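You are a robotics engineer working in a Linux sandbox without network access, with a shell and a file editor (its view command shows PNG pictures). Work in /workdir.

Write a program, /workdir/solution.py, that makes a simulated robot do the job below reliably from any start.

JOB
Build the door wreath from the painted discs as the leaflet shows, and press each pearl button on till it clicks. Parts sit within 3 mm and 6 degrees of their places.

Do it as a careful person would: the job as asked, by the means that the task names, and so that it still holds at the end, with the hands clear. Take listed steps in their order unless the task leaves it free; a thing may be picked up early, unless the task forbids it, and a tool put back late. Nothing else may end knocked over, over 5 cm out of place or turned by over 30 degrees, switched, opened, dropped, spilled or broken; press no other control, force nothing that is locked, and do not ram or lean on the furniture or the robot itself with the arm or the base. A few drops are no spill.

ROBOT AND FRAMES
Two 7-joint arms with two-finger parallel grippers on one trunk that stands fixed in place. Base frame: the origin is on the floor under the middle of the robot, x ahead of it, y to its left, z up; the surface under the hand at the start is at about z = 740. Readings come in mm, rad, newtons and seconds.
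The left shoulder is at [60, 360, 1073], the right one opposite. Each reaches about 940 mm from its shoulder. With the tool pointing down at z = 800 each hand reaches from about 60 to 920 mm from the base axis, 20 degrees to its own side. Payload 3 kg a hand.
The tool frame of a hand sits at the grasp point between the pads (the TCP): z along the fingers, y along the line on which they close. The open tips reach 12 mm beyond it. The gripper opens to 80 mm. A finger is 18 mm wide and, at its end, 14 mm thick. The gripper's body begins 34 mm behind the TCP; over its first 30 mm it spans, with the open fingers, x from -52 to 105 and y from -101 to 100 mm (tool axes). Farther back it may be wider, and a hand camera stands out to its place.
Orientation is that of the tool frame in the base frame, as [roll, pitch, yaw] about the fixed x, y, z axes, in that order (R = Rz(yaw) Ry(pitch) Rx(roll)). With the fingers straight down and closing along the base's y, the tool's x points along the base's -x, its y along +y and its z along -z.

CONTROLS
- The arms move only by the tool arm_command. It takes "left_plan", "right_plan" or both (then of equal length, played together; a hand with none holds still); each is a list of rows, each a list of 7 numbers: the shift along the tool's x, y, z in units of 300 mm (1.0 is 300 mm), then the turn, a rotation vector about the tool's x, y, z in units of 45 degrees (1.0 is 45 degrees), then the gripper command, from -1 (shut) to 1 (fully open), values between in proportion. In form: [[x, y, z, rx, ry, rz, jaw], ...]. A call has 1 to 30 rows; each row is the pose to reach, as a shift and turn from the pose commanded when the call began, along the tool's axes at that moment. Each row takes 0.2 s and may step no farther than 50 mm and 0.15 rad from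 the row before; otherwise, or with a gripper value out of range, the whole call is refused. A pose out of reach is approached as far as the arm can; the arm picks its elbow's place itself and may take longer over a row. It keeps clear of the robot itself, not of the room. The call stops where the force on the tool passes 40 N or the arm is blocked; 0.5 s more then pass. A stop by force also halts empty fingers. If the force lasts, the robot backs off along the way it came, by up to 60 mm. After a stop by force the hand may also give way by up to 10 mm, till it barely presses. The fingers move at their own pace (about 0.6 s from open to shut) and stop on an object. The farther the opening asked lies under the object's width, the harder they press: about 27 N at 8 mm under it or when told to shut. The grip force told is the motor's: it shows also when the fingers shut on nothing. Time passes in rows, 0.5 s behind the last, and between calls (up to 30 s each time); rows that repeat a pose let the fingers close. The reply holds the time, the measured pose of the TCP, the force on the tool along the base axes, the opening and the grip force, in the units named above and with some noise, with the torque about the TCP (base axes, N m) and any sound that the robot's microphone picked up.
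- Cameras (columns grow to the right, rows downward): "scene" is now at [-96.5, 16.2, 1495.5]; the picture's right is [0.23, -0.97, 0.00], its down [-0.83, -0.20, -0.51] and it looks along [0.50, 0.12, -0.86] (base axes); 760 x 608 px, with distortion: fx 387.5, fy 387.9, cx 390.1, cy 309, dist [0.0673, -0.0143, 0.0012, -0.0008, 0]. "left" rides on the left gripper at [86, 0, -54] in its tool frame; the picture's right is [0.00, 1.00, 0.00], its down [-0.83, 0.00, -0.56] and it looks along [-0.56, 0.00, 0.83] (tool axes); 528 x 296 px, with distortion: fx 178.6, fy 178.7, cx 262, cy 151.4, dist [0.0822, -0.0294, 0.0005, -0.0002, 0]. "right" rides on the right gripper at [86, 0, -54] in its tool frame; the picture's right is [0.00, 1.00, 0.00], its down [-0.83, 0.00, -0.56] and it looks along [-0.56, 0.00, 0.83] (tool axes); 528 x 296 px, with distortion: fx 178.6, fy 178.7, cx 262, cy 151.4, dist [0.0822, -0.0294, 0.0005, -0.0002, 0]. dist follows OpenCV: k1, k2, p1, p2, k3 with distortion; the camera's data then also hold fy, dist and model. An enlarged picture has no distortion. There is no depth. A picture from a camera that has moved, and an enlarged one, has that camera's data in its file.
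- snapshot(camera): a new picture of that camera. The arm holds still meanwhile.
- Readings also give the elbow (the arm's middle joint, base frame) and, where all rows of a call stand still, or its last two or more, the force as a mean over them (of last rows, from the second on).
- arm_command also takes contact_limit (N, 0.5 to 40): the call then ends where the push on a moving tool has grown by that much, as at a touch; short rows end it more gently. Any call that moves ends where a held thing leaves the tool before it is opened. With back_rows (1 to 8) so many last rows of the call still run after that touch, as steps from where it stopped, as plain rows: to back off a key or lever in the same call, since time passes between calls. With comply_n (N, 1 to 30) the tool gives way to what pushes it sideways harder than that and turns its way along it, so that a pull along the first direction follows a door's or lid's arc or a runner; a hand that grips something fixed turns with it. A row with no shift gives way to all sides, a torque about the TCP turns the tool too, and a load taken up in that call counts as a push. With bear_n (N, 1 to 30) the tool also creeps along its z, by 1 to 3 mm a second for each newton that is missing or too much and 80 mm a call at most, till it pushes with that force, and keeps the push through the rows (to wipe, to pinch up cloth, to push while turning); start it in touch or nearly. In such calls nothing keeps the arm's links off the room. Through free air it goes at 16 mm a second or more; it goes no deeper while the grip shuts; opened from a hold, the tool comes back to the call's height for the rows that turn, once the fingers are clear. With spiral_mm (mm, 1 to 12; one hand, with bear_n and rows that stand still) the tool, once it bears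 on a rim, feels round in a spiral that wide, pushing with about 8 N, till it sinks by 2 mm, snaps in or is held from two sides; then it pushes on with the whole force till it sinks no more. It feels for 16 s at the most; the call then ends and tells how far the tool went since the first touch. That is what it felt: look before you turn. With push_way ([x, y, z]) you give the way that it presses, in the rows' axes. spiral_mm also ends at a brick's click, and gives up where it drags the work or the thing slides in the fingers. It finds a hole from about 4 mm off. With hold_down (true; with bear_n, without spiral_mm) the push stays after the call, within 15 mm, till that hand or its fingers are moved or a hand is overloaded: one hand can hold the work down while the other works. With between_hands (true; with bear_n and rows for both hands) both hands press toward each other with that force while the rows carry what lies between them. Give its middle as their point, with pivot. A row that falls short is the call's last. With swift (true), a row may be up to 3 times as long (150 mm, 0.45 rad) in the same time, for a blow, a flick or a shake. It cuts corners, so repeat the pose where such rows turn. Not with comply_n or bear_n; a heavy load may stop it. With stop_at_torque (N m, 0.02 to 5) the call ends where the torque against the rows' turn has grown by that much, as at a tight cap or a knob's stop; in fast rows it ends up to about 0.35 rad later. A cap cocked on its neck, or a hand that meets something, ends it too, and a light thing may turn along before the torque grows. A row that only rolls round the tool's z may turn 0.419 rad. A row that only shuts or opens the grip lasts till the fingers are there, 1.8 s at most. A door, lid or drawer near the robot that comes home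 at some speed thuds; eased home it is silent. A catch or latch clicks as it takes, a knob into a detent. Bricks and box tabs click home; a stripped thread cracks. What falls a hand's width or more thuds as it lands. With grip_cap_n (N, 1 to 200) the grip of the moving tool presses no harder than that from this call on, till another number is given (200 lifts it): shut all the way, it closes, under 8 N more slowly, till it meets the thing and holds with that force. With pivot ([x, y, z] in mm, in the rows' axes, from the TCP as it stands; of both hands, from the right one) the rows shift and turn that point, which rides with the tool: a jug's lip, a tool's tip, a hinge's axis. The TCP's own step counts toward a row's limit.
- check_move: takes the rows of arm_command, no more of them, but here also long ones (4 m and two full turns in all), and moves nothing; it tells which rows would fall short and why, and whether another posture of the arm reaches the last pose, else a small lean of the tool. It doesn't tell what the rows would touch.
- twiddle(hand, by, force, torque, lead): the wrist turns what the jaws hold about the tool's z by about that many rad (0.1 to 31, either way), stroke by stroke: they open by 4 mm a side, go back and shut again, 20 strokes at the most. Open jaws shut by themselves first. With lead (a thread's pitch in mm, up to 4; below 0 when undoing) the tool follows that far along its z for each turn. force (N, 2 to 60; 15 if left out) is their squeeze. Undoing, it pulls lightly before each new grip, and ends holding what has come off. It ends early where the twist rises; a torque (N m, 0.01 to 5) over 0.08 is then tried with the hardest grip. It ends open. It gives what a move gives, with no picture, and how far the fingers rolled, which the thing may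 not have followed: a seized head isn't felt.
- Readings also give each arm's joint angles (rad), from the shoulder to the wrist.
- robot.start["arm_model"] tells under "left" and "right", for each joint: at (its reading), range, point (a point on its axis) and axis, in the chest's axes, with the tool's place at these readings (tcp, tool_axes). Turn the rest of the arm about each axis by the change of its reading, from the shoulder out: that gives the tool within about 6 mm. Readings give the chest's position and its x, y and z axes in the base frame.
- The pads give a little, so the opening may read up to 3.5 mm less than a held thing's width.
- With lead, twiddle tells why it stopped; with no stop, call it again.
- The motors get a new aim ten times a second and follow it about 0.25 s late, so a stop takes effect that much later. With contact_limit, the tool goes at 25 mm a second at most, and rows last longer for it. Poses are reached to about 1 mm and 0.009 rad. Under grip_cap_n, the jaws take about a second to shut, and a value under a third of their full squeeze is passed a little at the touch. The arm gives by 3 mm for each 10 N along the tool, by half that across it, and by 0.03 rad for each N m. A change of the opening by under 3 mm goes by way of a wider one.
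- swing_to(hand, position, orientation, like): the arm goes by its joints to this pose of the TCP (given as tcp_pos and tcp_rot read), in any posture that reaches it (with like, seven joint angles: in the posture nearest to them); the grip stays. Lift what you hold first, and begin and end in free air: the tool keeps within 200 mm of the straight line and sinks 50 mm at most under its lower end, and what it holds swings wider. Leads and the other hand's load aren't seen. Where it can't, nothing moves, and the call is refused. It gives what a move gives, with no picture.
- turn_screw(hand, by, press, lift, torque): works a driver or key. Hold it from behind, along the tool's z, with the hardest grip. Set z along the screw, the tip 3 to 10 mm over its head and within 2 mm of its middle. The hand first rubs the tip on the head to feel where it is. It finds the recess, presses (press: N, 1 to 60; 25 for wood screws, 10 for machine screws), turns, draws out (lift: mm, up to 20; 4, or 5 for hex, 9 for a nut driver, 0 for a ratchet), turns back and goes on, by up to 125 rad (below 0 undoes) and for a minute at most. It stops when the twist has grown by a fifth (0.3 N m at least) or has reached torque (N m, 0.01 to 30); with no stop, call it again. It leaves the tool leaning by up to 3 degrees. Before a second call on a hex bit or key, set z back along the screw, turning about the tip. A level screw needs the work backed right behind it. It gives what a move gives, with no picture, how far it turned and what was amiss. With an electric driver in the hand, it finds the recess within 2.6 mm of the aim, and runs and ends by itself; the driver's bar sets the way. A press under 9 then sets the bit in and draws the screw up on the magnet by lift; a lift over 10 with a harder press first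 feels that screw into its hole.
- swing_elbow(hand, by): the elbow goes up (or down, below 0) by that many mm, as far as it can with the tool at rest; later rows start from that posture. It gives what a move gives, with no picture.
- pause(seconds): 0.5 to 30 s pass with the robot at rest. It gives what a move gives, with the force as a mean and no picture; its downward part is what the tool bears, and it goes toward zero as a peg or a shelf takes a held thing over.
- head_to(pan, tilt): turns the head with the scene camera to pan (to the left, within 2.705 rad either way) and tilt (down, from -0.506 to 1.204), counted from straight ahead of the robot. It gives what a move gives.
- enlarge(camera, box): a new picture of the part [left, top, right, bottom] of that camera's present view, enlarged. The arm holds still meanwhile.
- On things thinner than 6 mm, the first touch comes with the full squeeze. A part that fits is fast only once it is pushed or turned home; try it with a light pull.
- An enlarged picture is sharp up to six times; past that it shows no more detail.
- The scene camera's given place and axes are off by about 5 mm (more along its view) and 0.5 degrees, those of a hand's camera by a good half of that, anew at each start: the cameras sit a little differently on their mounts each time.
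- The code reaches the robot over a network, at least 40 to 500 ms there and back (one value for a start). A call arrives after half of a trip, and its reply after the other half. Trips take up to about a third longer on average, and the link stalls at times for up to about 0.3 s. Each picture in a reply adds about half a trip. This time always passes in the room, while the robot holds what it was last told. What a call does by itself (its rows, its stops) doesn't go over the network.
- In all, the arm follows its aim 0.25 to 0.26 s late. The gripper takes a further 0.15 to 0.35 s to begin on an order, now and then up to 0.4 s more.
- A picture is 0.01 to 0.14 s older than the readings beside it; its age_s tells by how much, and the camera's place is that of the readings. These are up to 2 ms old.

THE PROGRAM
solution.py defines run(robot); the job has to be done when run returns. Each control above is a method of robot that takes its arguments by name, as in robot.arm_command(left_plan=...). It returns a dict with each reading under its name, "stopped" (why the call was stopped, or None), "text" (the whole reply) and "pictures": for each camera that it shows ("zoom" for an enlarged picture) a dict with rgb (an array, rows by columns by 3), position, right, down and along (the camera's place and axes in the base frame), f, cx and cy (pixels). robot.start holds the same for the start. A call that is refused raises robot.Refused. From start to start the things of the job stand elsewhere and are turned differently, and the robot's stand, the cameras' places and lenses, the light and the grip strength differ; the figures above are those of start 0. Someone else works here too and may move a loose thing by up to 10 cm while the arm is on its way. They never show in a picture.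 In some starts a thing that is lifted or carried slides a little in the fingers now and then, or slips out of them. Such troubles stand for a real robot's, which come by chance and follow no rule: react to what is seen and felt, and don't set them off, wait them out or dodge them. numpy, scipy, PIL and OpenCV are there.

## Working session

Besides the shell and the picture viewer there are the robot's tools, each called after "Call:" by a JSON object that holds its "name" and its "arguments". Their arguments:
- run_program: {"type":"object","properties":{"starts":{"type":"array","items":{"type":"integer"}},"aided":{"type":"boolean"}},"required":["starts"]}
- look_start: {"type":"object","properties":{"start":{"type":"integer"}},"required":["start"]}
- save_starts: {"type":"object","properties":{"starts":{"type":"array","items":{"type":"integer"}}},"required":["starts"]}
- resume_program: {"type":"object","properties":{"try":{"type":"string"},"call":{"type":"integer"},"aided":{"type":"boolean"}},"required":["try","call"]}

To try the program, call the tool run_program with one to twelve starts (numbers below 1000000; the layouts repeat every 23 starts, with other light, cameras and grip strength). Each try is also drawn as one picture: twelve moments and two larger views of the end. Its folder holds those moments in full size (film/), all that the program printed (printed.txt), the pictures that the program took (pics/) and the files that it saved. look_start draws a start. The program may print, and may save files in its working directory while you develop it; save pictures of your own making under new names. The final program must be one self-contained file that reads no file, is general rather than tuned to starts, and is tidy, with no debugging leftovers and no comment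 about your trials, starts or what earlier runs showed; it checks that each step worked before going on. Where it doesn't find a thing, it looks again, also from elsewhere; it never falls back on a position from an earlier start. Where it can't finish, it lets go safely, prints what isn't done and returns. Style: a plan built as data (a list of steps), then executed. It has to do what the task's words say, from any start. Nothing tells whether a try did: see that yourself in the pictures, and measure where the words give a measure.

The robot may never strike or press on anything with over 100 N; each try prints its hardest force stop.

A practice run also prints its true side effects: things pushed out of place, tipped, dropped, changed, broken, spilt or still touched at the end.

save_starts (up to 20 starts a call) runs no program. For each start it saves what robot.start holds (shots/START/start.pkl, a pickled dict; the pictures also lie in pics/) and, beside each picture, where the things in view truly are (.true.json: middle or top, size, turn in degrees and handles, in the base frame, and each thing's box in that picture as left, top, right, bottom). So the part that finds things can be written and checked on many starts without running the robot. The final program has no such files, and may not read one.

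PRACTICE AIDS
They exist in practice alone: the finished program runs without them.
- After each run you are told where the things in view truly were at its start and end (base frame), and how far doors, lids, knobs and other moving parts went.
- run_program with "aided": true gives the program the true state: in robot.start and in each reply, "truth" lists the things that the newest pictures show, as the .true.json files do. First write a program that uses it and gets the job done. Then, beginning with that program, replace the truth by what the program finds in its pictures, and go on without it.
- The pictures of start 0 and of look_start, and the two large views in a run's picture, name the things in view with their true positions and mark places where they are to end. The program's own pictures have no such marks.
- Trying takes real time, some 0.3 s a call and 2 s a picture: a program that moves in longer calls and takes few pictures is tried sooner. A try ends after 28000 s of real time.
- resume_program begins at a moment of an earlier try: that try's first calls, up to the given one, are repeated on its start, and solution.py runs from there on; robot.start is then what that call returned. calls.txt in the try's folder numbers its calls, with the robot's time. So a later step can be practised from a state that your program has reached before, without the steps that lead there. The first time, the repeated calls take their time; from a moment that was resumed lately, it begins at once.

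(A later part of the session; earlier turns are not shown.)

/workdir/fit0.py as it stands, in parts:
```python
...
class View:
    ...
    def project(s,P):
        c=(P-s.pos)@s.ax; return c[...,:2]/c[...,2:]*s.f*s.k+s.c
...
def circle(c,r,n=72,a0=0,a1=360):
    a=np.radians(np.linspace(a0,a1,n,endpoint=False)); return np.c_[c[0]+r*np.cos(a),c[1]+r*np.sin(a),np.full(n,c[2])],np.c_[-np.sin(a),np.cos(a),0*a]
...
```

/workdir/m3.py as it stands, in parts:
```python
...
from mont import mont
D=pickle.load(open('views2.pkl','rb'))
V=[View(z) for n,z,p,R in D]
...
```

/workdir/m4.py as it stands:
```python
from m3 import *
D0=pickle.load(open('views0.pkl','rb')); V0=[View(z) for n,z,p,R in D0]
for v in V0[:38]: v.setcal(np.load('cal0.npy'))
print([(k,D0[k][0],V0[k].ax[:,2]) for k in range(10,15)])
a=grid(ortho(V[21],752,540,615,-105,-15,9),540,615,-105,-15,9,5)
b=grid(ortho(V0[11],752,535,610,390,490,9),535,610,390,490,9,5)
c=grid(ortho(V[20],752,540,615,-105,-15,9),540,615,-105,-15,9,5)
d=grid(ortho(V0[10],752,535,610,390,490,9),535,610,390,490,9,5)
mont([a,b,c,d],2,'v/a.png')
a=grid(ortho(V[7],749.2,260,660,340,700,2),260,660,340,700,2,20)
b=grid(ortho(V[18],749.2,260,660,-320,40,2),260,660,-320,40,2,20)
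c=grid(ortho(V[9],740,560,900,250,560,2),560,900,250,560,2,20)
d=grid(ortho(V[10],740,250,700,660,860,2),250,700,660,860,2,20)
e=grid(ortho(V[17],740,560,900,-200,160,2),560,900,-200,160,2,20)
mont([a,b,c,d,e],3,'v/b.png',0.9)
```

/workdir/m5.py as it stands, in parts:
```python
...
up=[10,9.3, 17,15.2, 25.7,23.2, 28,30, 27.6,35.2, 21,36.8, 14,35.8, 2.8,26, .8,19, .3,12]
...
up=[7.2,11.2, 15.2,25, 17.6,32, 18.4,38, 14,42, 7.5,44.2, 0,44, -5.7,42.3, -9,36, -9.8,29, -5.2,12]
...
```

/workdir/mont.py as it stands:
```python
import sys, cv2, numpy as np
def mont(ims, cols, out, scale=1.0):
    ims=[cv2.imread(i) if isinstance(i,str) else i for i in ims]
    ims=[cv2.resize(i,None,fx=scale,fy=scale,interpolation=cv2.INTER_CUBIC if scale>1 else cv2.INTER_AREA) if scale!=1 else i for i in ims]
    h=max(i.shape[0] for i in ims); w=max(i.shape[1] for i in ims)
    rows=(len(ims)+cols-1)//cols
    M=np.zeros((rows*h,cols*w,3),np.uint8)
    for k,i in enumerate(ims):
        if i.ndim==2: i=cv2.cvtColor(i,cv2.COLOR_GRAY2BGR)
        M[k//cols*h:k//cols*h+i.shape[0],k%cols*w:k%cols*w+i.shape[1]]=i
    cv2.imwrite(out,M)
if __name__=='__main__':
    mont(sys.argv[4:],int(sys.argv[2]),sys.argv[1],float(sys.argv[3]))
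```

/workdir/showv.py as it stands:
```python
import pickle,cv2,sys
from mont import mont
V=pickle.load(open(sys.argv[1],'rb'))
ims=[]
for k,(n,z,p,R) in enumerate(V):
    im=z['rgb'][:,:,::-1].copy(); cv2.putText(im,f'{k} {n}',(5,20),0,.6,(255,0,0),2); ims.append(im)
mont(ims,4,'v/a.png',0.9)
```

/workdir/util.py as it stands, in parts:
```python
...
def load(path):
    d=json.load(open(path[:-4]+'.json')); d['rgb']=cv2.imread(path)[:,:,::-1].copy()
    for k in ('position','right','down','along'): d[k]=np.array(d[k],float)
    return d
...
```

View /workdir/v/a.png

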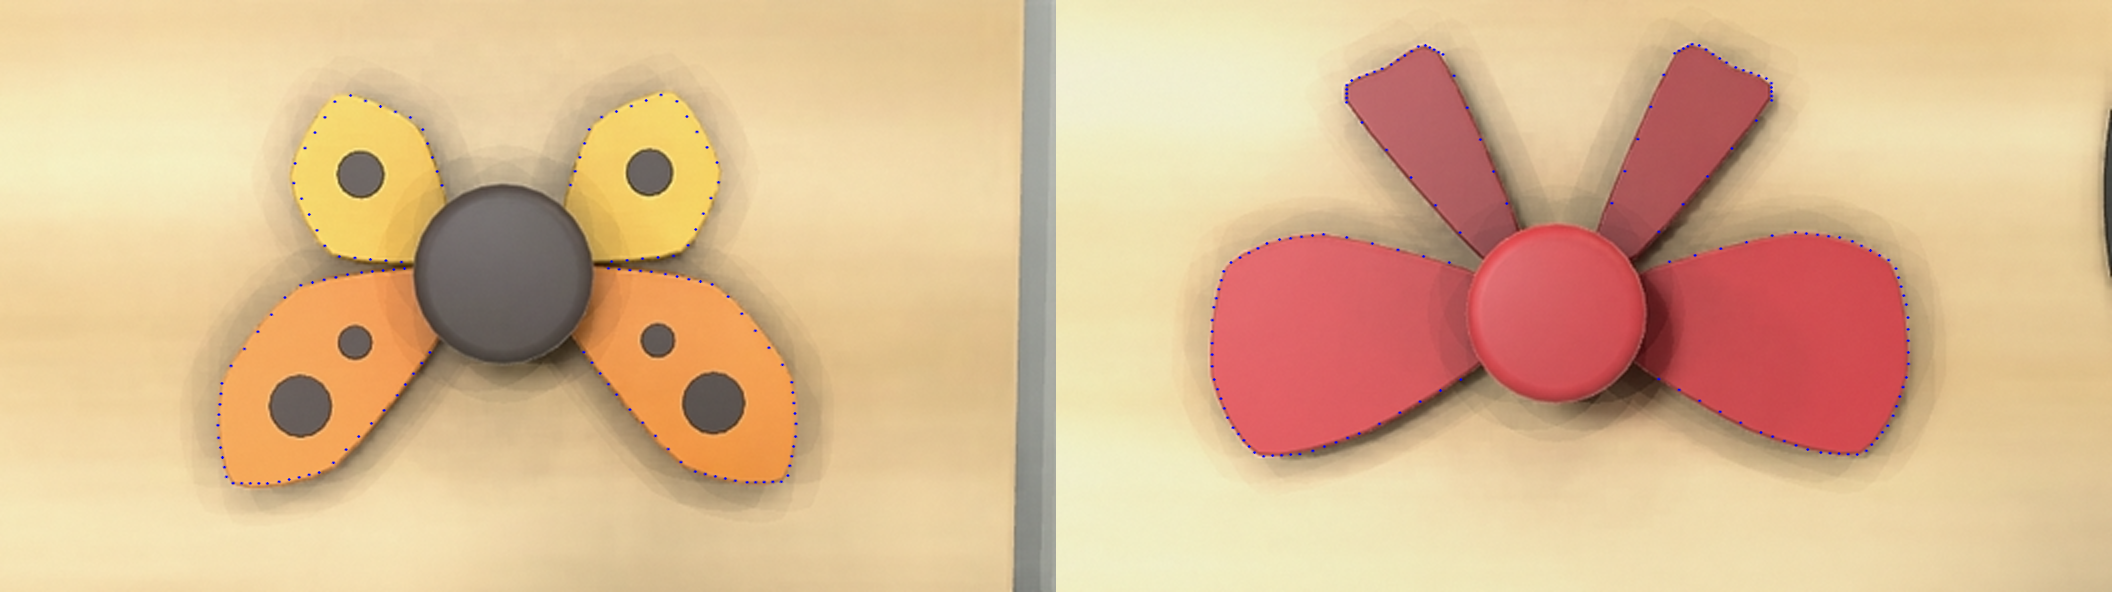

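View /workdir/v/b.png

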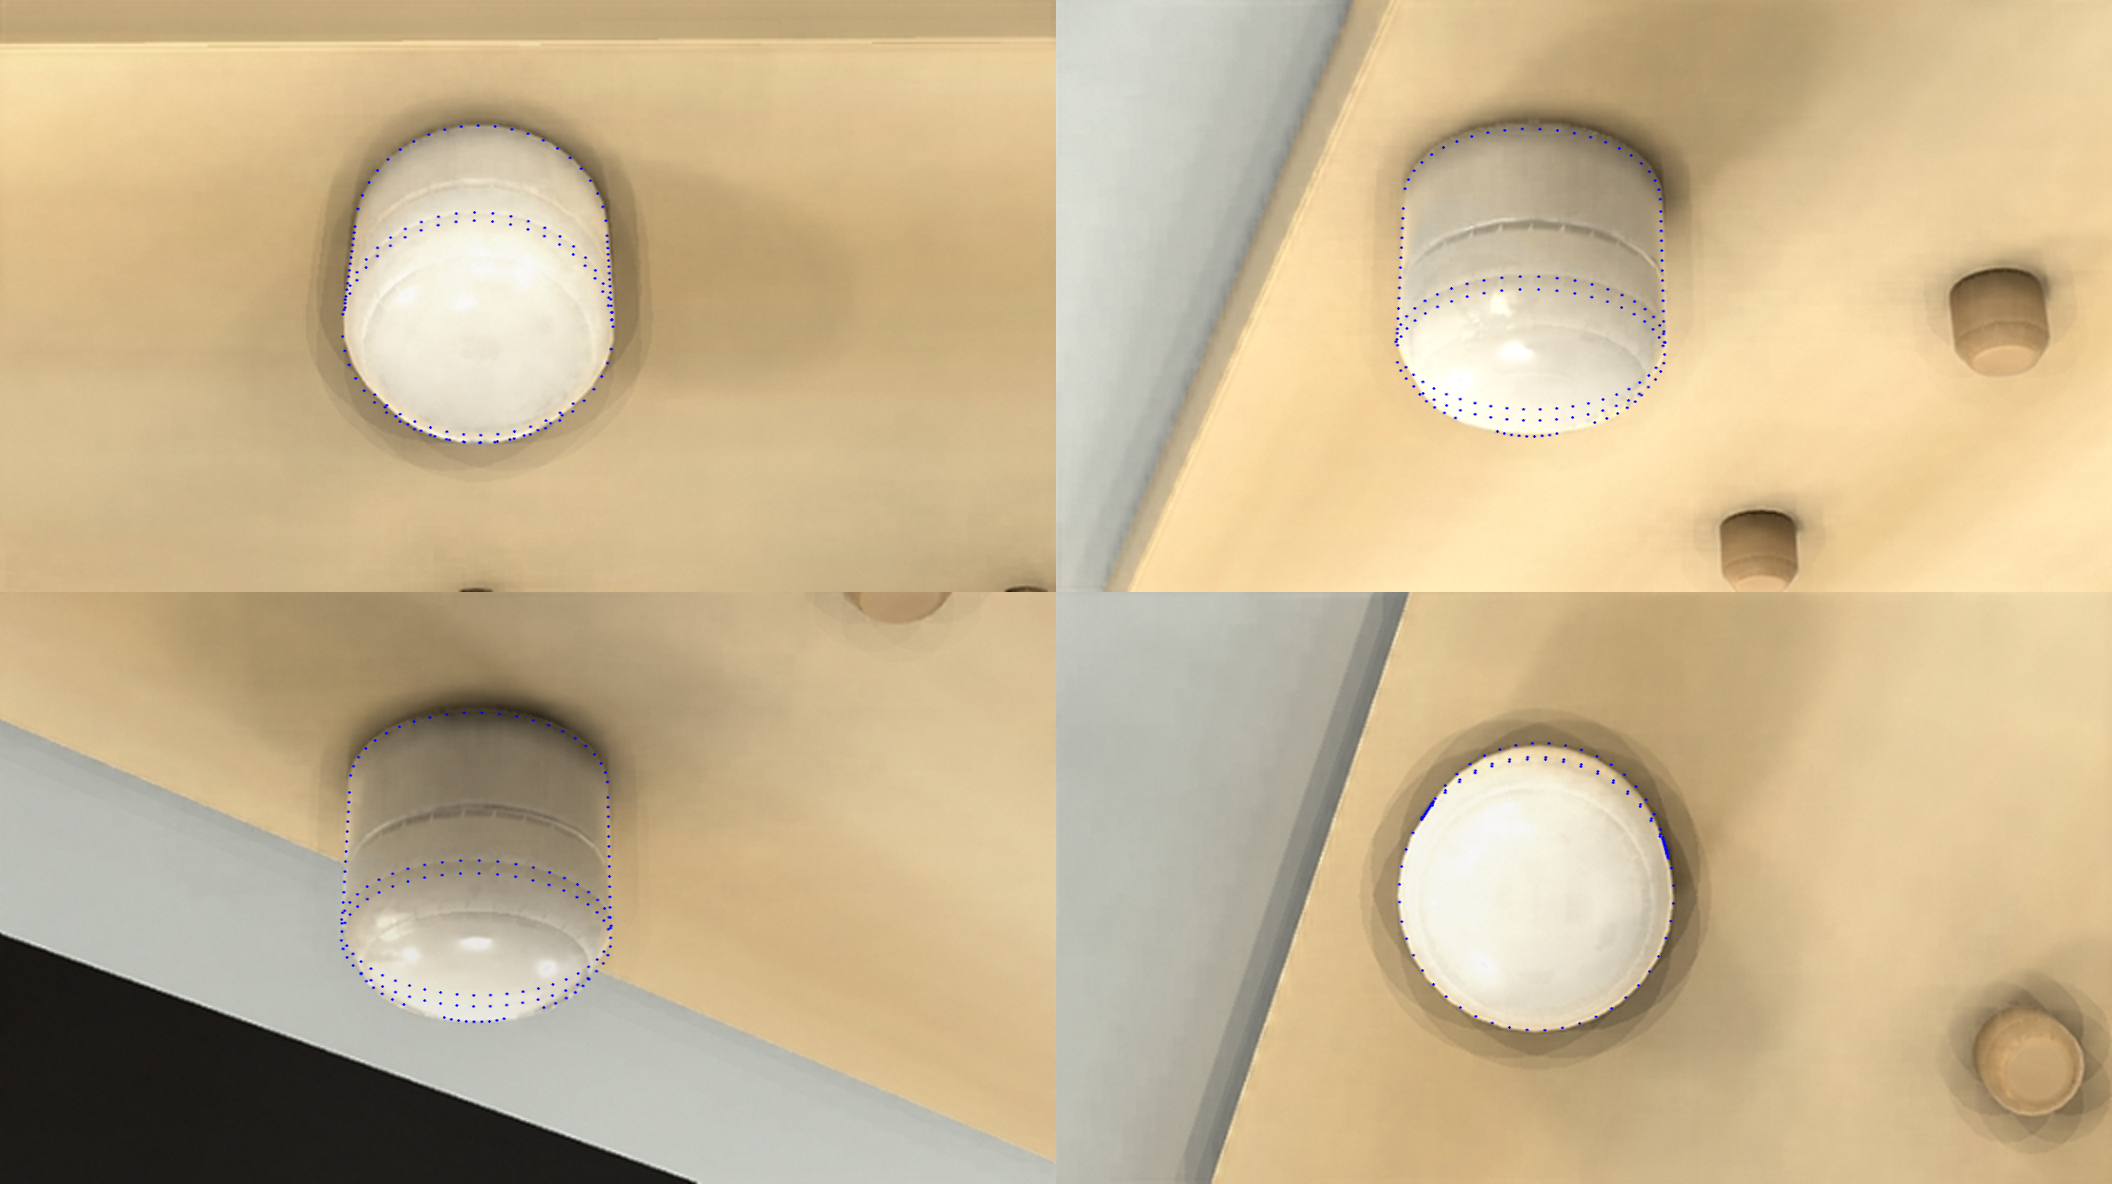

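```bash
cd /workdir && cat > m6.py <<'EOF'
from fit0 import *
from mont import mont
D=pickle.load(open('views2.pkl','rb'))
ims=[]
for k,ax in((30,0),(31,1),(32,0)):
    n,z,p,R=D[k]; v=View(z); s=2.6
    A,Z=np.meshgrid(np.arange(-150,150,1/s),np.arange(-330,30,1/s))
    L=np.zeros(A.shape+(3,)); L[...,ax]=A; L[...,2]=Z
    uv=v.project(p+L@R.T).astype(np.float32)
    im=cv2.remap(v.rgb[:,:,::-1].copy(),uv[...,0],uv[...,1],cv2.INTER_CUBIC)
    im=np.clip((im/255.)**2.2*255,0,255).astype(np.uint8)
    for a in range(-140,150,20):
        cv2.putText(im,str(a),(int((a+150)*s)-12,12),0,.35,(255,0,0),1)
        for zz in range(-320,30,20):
            cv2.circle(im,(int((a+150)*s),int((zz+330)*s)),1,(255,0,0),-1); cv2.putText(im,str(zz),(0,int((zz+330)*s)+4),0,.35,(255,0,0),1)
    ims.append(im); print(R.T@(v.pos-p))
mont(ims,3,'v/a.png',0.85)
EOF
python3 m6.py; python3 - <<'EOF'
import sys; sys.path.insert(0,'/workdir')
from mont import mont
mont([f'/workdir/shots/{k}/pics/000_scene.png' for k in range(12)],4,'/workdir/v/b.png',0.65)
EOF
```

```text
[   3.95 -442.34  -66.72]
[-441.37    2.01  -57.58]
[ -2.03 443.19 -58.7 ]
```

View /workdir/v/a.png

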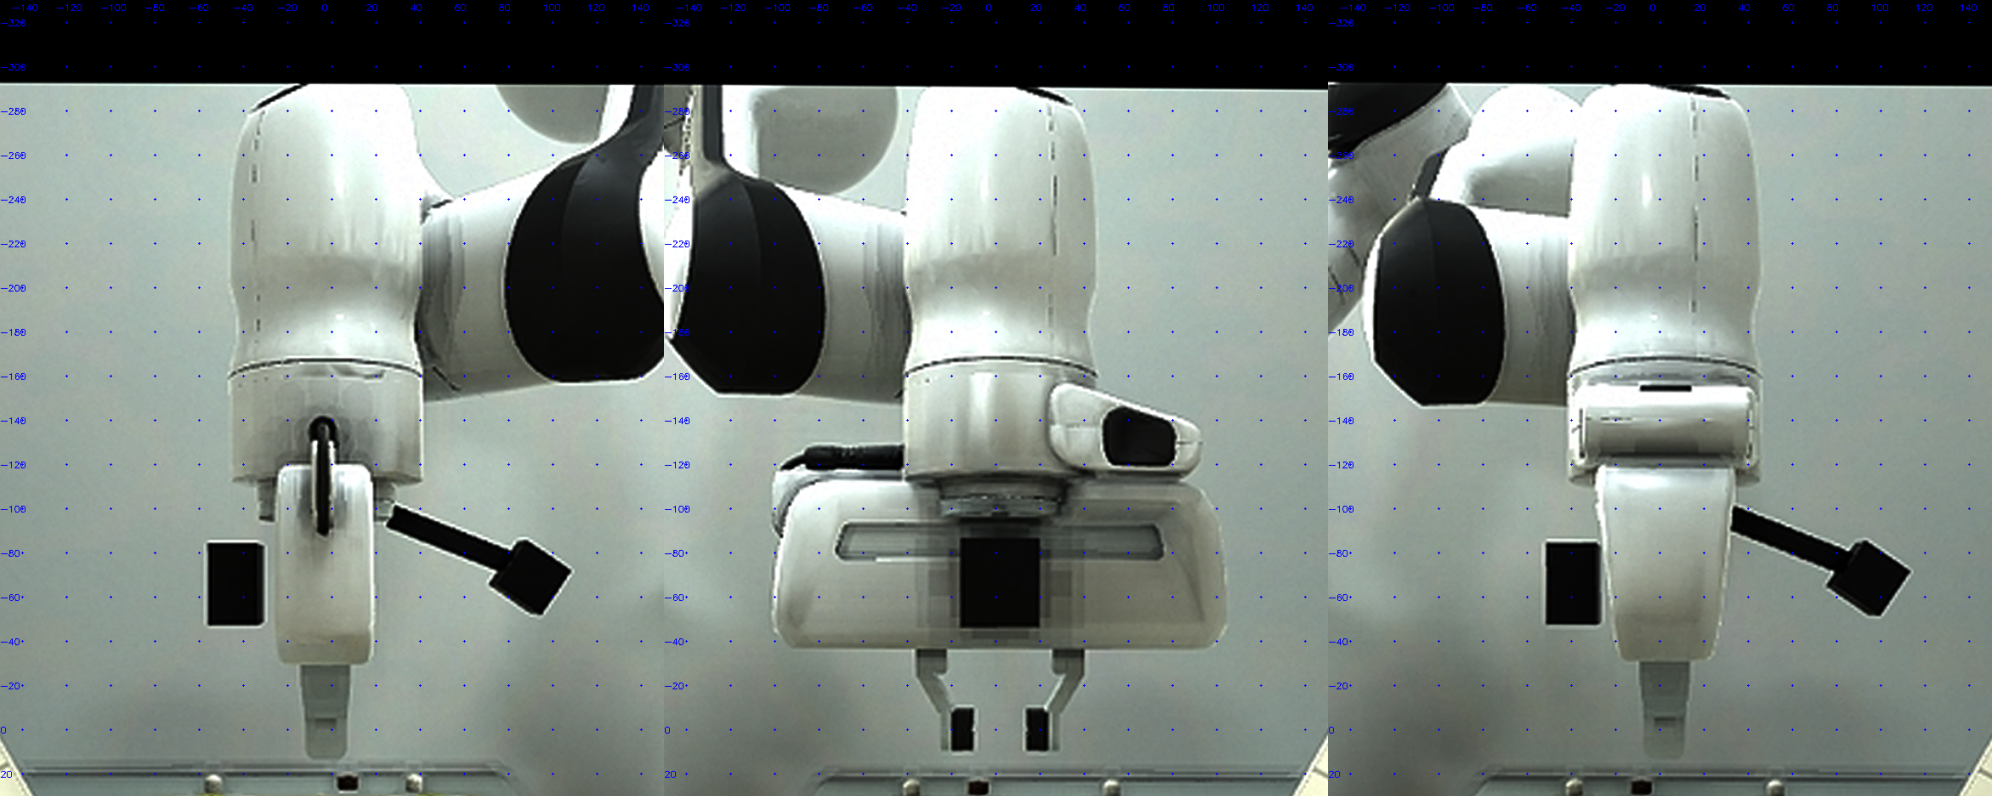

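View /workdir/v/b.png

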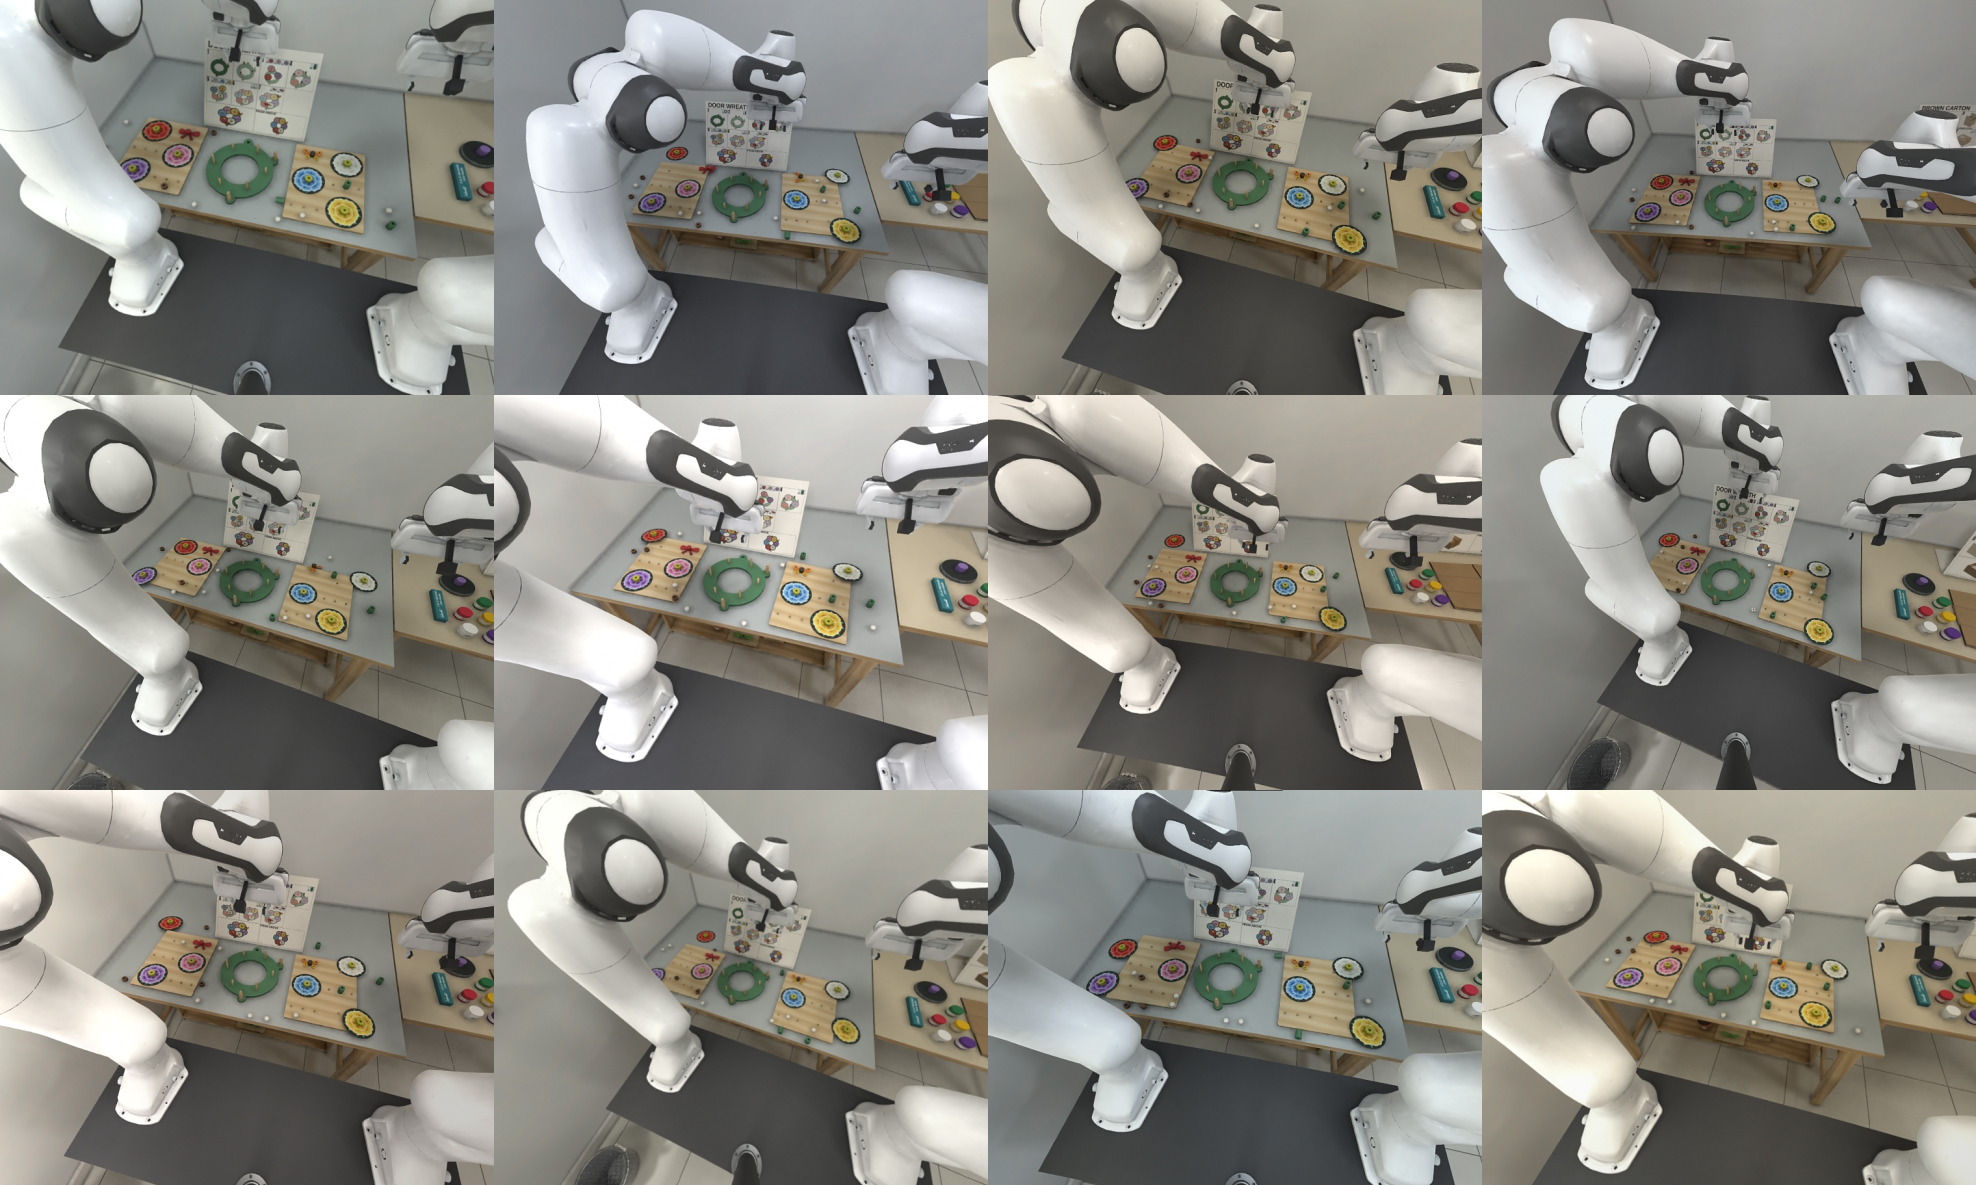

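```bash
cd /workdir && python3 - <<'EOF'
import json,glob,numpy as np
for k in range(12):
    T={}
    for f in glob.glob(f'shots/{k}/pics/*.true.json'):
        for t in json.load(open(f))['things']:
            T[(t['name'],tuple(t['centre']))]=t
    print(k,[(t['name'][:14],[int(c) for c in t['centre']],t['size'],t['yaw'],t['tilt']) for t in T.values() if not any(w in t['name'] for w in('spacer','pearl','disc','wooden'))])
EOF
python3 - <<'EOF'
import pickle,pprint
s=pickle.load(open('/workdir/shots/3/start.pkl','rb'))
print(s['arm_model']['right']['range'], s['arm_model']['right']['point'][0], s['chest position'], s['chest axes'])
print({k:(v if k!='rgb' else v.shape) for k,v in s['pictures']['left'].items()})
print(s['text'])
EOF
grep -rh "allow a turn" runs/*/printed.txt | head -3
```

```text
0 [('wreath ring', [448, 190, 772], [259.0, 304.0, 64.0], -90.0, 0)]
1 [('wreath ring', [548, 140, 772], [259.0, 304.0, 64.0], -90.0, 0)]
2 [('wreath ring', [521, 189, 772], [259.0, 304.0, 64.0], -91.0, 0)]
3 [('wreath ring', [598, 90, 772], [259.0, 304.0, 64.0], -90.0, 0)]
4 [('wreath ring', [548, 290, 772], [259.0, 304.0, 64.0], -90.0, 0)]
5 [('wreath ring', [548, 240, 772], [259.0, 304.0, 64.0], -90.0, 0)]
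6 [('wreath ring', [501, 133, 772], [259.0, 304.0, 64.0], -90.0, 0)]
7 [('wreath ring', [438, 264, 772], [259.0, 304.0, 64.0], -89.0, 0)]
8 [('wreath ring', [515, 177, 772], [259.0, 304.0, 64.0], -90.0, 0)]
9 [('wreath ring', [469, 261, 772], [259.0, 304.0, 64.0], -89.0, 0)]
10 [('wreath ring', [462, 172, 772], [259.0, 304.0, 64.0], -91.0, 0)]
11 [('wreath ring', [602, 237, 772], [259.0, 304.0, 64.0], -93.0, 0)]
[[-2.86234, 2.86234], [-1.72788, 1.72788], [-2.86234, 2.86234], [0.10472, 3.03687], [-2.86234, 2.86234], [-0.57596, 3.12414], [-3.64774, 2.07694]] [60.0, -360.0, 0.0] [0.1, -0.1, 1073.1] [[1.0, 0.0004, 0.0], [-0.0004, 1.0, 0.0], [0.0, 0.0, 1.0]]
{'position': array([ 571.2,  111.9, 1144.1]), 'right': array([-0.0011,  1.    , -0.0012]), 'down': array([0.8265, 0.0016, 0.563 ]), 'along': array([ 5.630e-01, -3.000e-04, -8.265e-01]), 'f': 178.6, 'cx': 262.0, 'cy': 151.4, 'fy': 178.7, 'dist': array([ 0.0822, -0.0294,  0.0005, -0.0002,  0.    ]), 'model': 'radial', 'age_s': 0.055, 'rgb': (296, 528, 3)}
clock: 0.0
left_tcp_pos: [657.3, 112.4, 1090.1]
left_tcp_rot: [-3.142, 0.0, 3.142]
left_wrist_force: [0.4, -0.2, -0.3]
left_torque: [-0.04, 0.0, -0.02]
left_gripper_width: 80.0
left_gripper_force: 0.0
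left_joint angles: [0.335, 0.293, 0.066, 1.63, -0.021, 1.22, 0.407]
left_elbow: [217.2, 296.7, 1351.6]
right_tcp_pos: [387.9, -375.0, 1016.1]
right_tcp_rot: [3.142, 0.0, -3.141]
right_wrist_force: [0.9, -0.8, -0.3]
right_torque: [0.02, -0.05, 0.01]
right_gripper_width: 80.0
right_gripper_force: 0.0
right_joint angles: [-0.122, -0.639, 0.08, 2.819, 0.058, 0.96, -0.093]
right_elbow: [-61.1, -338.2, 1376.0]
chest position: [0.1, -0.1, 1073.1]
chest axes: [[1.0, 0.0004, 0.0], [-0.0004, 1.0, 0.0], [0.0, 0.0, 1.0]]
head pan, tilt: [0.084, 0.843]
left joints allow a turn about the tool's z of: [4.014, -1.745]
dict_keys(['stopped', 'text', 'clock', 'left_tcp_pos', 'left_tcp_rot', 'left_wrist_force', 'left_torque', 'left_gripper_width', 'left_gripper_force', 'left_joint angles', 'left_elbow', 'right_tcp_pos', 'right_tcp_rot', 'right_wrist_force', 'right_torque', 'right_gripper_width', 'right_gripper_force', 'right_joint angles', 'right_elbow', "left joints allow a turn about the tool's z of", 'chest position', 'chest axes', 'head pan, tilt', 'truth', 'pictures'])
['clock: 44.2', 'left_tcp_pos: [532.8, 242.4, 768.2]', 'left_tcp_rot: [-3.141, -0.002, 2.097]', 'left_wrist_force: [-0.6, 0.9, -0.1]', 'left_torque: [0.03, -0.01, 0.01]', 'left_gripper_width: 19.8', 'left_gripper_force: 27.0', 'left_joint angles: [-1.511, -1.422, 1.85, 2.276, 1.635, 1.262, -1.679]', 'left_elbow: [121.8, 42.4, 1097.4]', "left joints allow a turn about the tool's z of: [1.92, -3.665]", "stopped in row 13 (left hand): the force on the tool changed by as much as was asked; the commanded pose now lies on the row's line, as far along as the tool got"]
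```

```bash
cd /workdir && mkdir -p src old && mv lib0.py exp.py m1.py m2.py m3.py m4.py m5.py m6.py fit0.py util.py showv.py cal0.npy cal2.npy views0.pkl views1.pkl views2.pkl old/ && python3 - <<'EOF'
import pickle,pprint
s=pickle.load(open('/workdir/shots/3/start.pkl','rb'))
pprint.pprint(s['arm_model']['right'],width=200)
EOF
cat > src/a_geometry.py <<'EOF'
"""Build the door wreath with a two-armed robot.

Lengths are in mm, angles in degrees, and a pose is a 4 x 4 matrix in the robot's base frame.
PLAN lists the leaflet's steps; Builder carries them out and checks each one.
"""
from dataclasses import dataclass, field
from itertools import product

import cv2
import numpy as np
from numpy.linalg import inv, norm
from scipy.optimize import linear_sum_assignment
from scipy.spatial.transform import Rotation

# ------------------------------------------------------------------------------------ poses

X, Y, Z = np.eye(3)


class Setback(Exception):
    """An action did not work out; the step may be tried again."""


def shift(offsets):
    """Poses that translate by the offsets."""
    offsets = np.asarray(offsets, float)
    poses = np.tile(np.eye(4), offsets.shape[:-1] + (1, 1))
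    poses[..., :3, 3] = offsets
    return poses


def turn(axis, degrees):
    """Poses that rotate about the axis; the axis' length scales the angle."""
    vectors = np.radians(degrees)[..., None] * axis
    poses = shift(np.zeros_like(vectors))
    matrices = Rotation.from_rotvec(vectors.reshape(-1, 3)).as_matrix()
    poses[..., :3, :3] = matrices.reshape(vectors.shape + (3,))
    return poses


def spot(poses):
    """The origins of poses."""
    return poses[..., :3, 3]


def placed(poses, points):
    """Points given in the frames of the poses, in the outer frame."""
    return points @ np.swapaxes(poses[..., :3, :3], -1, -2) + spot(poses)[..., None, :]


def unit(vectors):
    return vectors / (norm(vectors, axis=-1, keepdims=True) + 1e-9)


def dot(a, b):
    return (a * b).sum(-1)


def angle_between(a, b):
    return np.degrees(np.arccos(np.clip(dot(unit(a), unit(b)), -1, 1)))


def tilt(poses):
    """How far the z axes of poses are from pointing up."""
    return angle_between(poses[..., :3, 2], Z)


def heading(vectors):
    return np.degrees(np.arctan2(vectors[..., 1], vectors[..., 0]))


def polar(radius, degrees, height=0.0):
    angle = np.radians(degrees)
    return np.stack(np.broadcast_arrays(radius * np.cos(angle), radius * np.sin(angle), height), -1)


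def rotation_vector(poses):
    """The turns of poses as rotation vectors, in radians."""
    return Rotation.from_matrix(poses[..., :3, :3]).as_rotvec()


def grid(xs, ys, z=0.0):
    return np.array(list(product(xs, ys, [z])), float)


def fingers_down(yaw=0.0, pitch=0.0):
    """Tool poses that point down; a positive pitch raises the camera's side."""
    return turn(Z, yaw) @ turn(Y, 180.0 + np.asarray(pitch))


EOF
cat > src/b_shapes.py <<'EOF'
# ----------------------------------------------------------------------------------- shapes


def circle(radius, height, centre=(0, 0), start=0, end=360):
    return polar(radius, np.linspace(start, end, 73), height) + [*centre, 0]


def rectangle(x0, x1, y0, y1, height):
    return np.array([(x0, y0, height), (x1, y0, height), (x1, y1, height), (x0, y1, height),
                     (x0, y0, height)], float)


def mirrored(*lines):
    return [np.asarray(line) * [1, side, 1] for line in lines for side in (1, -1)]


def flat(height, *corners):
    return np.array([(x, y, height) for x, y in corners])


def turned(*profile, centre=(0, 0)):
    """The vertices of a convex turned solid, from its (radius, height) profile."""
    return np.vstack([circle(radius, height, centre)[:-1:2] for radius, height in profile])


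def along(line, spacing):
    """Evenly spaced points on a polyline, and its direction at each."""
    legs = np.diff(line, axis=0)
    run = np.r_[0, np.cumsum(norm(legs, axis=1))]
    count = max(int(run[-1] / spacing), 6)
    marks = (np.arange(count) + 0.5) * run[-1] / count
    leg = np.searchsorted(run, marks) - 1
    directions = unit(legs[leg])
    return line[leg] + directions * (marks - run[leg])[:, None], directions


class Shape:
    """The edges that a rigid thing shows.

    They are the silhouettes of its convex solids and the lines on its upper and under faces.
    Covers are upright cylinders (x, y, radius, bottom, top) that hide what lies behind them.
    """

    def __init__(self, spacing, solids=(), upper=(), under=(), covers=()):
        self.spacing, self.solids, self.upper, self.under = spacing, solids, upper, under
        self.covers = np.reshape(covers, (-1, 5))
        self.lines = [[along(line, spacing) for line in lines] for lines in (upper, under)]

    def edges(self, view, pose):
        """Points on the edges that the view shows, and the edges' normals in its picture."""
        eye = placed(inv(pose), view.eye[None])[0]
        pieces = [(np.zeros((0, 3)), np.zeros((0, 3)))]
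        for solid in self.solids:
            pixels = view.project(placed(pose, solid)).astype(np.float32)
            hull = cv2.convexHull(pixels, returnPoints=False)[:, 0]
            pieces.append(along(solid[np.r_[hull, hull[0]]], self.spacing))
        for lines, facing in zip(self.lines, (1, -1)):
            pieces += [line for line in lines if facing * unit(eye - line[0][0])[2] > 0.12]
        points, directions = (np.vstack(column) for column in zip(*pieces))
        shown = ~self.covered(points, eye)
        points, directions = placed(pose, points[shown]), directions[shown] @ pose[:3, :3].T
        tangents = unit(view.project(points + 0.1 * directions) - view.project(points))
        shown = view.shows(points)
        return points[shown], tangents[shown, ::-1] * [1, -1]

    def covered(self, points, eye):
        rays = (eye - points)[:, None]
        centres = self.covers[:, :2] - points[:, None, :2]
        rise = np.maximum(rays[..., 2], 1e-6)
        enter = np.maximum(self.covers[:, 3] - points[:, None, 2], 0.3) / rise
        leave = (self.covers[:, 4] - points[:, None, 2]) / rise
        nearest = dot(centres, rays[..., :2]) / (dot(rays[..., :2], rays[..., :2]) + 1e-9)
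        miss = norm(np.clip(nearest, enter, leave)[..., None] * rays[..., :2] - centres, axis=-1)
        return ((leave > enter) & (miss < self.covers[:, 2] - 0.3)).any(1)


@dataclass(eq=False)
class Kind:
    """A kind of loose part. Its origin is the middle of its underside."""
    name: str
    count: int
    shape: Shape
    radius: float  # of the round body that the fingers hold
    height: float
    span: float = 0.0  # radius of the plate or wings round the body
    deck: float = 0.0  # their thickness
    reversible: bool = False
    keyed: bool = False  # fits its post only when turned right
    clicks: bool = False
    rights_itself: float = 0.0  # the tilt from which it falls back on its underside


BORE = 4.54


def spacer(name, height, rights_itself):
    shape = Shape(1.2, [turned((10.9, 0), (10.9, height))],
                  upper=[circle(10.9, height), circle(BORE, height)],
                  under=[circle(10.9, 0), circle(BORE, 0)])
    return Kind(name, 3, shape, 10.9, height, reversible=True, rights_itself=rights_itself)


def disc(colour):
    shape = Shape(2.5, [turned((13.4, 1.2), (13.4, 14))], covers=[(0, 0, 13.4, 0, 14)],
                  upper=[circle(13.4, 14), circle(BORE, 14), circle(60, 1.0)])
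    return Kind(colour + " disc", 1, shape, 13.4, 14, span=60, deck=1.2, rights_itself=30)


def ornament(name, span, *lines):
    knob = turned((10.45, 4.5), (10.45, 16.3), (10, 17.3), (9, 17.7))
    shape = Shape(1.8, [knob], upper=mirrored(*lines), covers=[(0, 0, 10.45, 0, 17.5)])
    return Kind(name, 1, shape, 10.45, 17.7, span=span, deck=4.5, keyed=True, rights_itself=30)


SHORT = spacer("short spacer", 12, rights_itself=40)
TALL = spacer("tall spacer", 28, rights_itself=24)
DISCS = RED, PINK, VIOLET, WHITE, BLUE, YELLOW = [
    disc(colour) for colour in ("red", "pink", "violet", "white", "blue", "yellow")]
PEARL = Kind("pearl button", 6,
             Shape(1.0, [turned((9, 0), (9, 12), (7.7, 14.6), (4, 15.7), (0.5, 16))],
                   under=[circle(9, 0), circle(4.3, 0)]),
             9, 16, clicks=True, rights_itself=32)
BOW = ornament(
    "bow", 45,
    flat(4, (7.8, 10.9), (15.1, 24.4), (17.9, 32.1), (18.3, 38.2), (14.1, 41.7), (7.7, 43.9),
         (0.1, 43.9), (-5.9, 42.2), (-9, 36.2), (-9.9, 28.9), (-5.6, 11.8)),
    flat(3, (-7.8, 10.6), (-26.3, 27), (-29.1, 26.9), (-31, 21.8), (-34, 17.3), (-32.4, 14.3),
         (-11.1, 5.6)))
BUTTERFLY = ornament(
    "butterfly", 45,
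    flat(4.2, (10.1, 9), (17.2, 14.5), (26, 23), (27.6, 29.7), (27.5, 35.4), (21, 36.6),
         (14, 35.8), (2.6, 26.7), (0.9, 19), (0.3, 12)),
    flat(3.9, (-0.3, 12), (-1.2, 22.2), (-11.5, 27.1), (-21.5, 20.4), (-18, 10.7), (-8.9, 7.7)),
    circle(4, 4.5, (16.9, 26)), circle(2.2, 4.5, (8.9, 19)), circle(3, 4.2, (-12.1, 18)))
KINDS = [SHORT, TALL, *DISCS, PEARL, BOW, BUTTERFLY]


EOF
```

```text
{'at': [-0.1227, -0.63897, 0.08011, 2.81923, 0.05812, 0.96063, -0.09233],
 'axis': [[0.0, 0.0, 1.0], [0.1224, 0.9925, 0.0], [-0.5919, 0.073, 0.8027], [0.0583, 0.9972, -0.0477], [0.8161, -0.0751, -0.5731], [0.0917, 0.9958, 0.0], [0.0, 0.0, -1.0]],
 'point': [[60.0, -360.0, 0.0], [60.0, -360.0, 0.0], [-127.0, -336.9, 253.6], [-60.7, -338.5, 302.7], [300.1, -366.9, 150.1], [300.1, -366.9, 150.1], [387.7, -374.9, 43.1]],
 'range': [[-2.86234, 2.86234], [-1.72788, 1.72788], [-2.86234, 2.86234], [0.10472, 3.03687], [-2.86234, 2.86234], [-0.57596, 3.12414], [-3.64774, 2.07694]],
 'slides': [False, False, False, False, False, False, False],
 'tcp': [387.7, -374.9, -56.9],
 'tool_axes': [[-1.0, -0.0004, 0.0], [-0.0004, 1.0, 0.0], [0.0, 0.0, -1.0]]}
```

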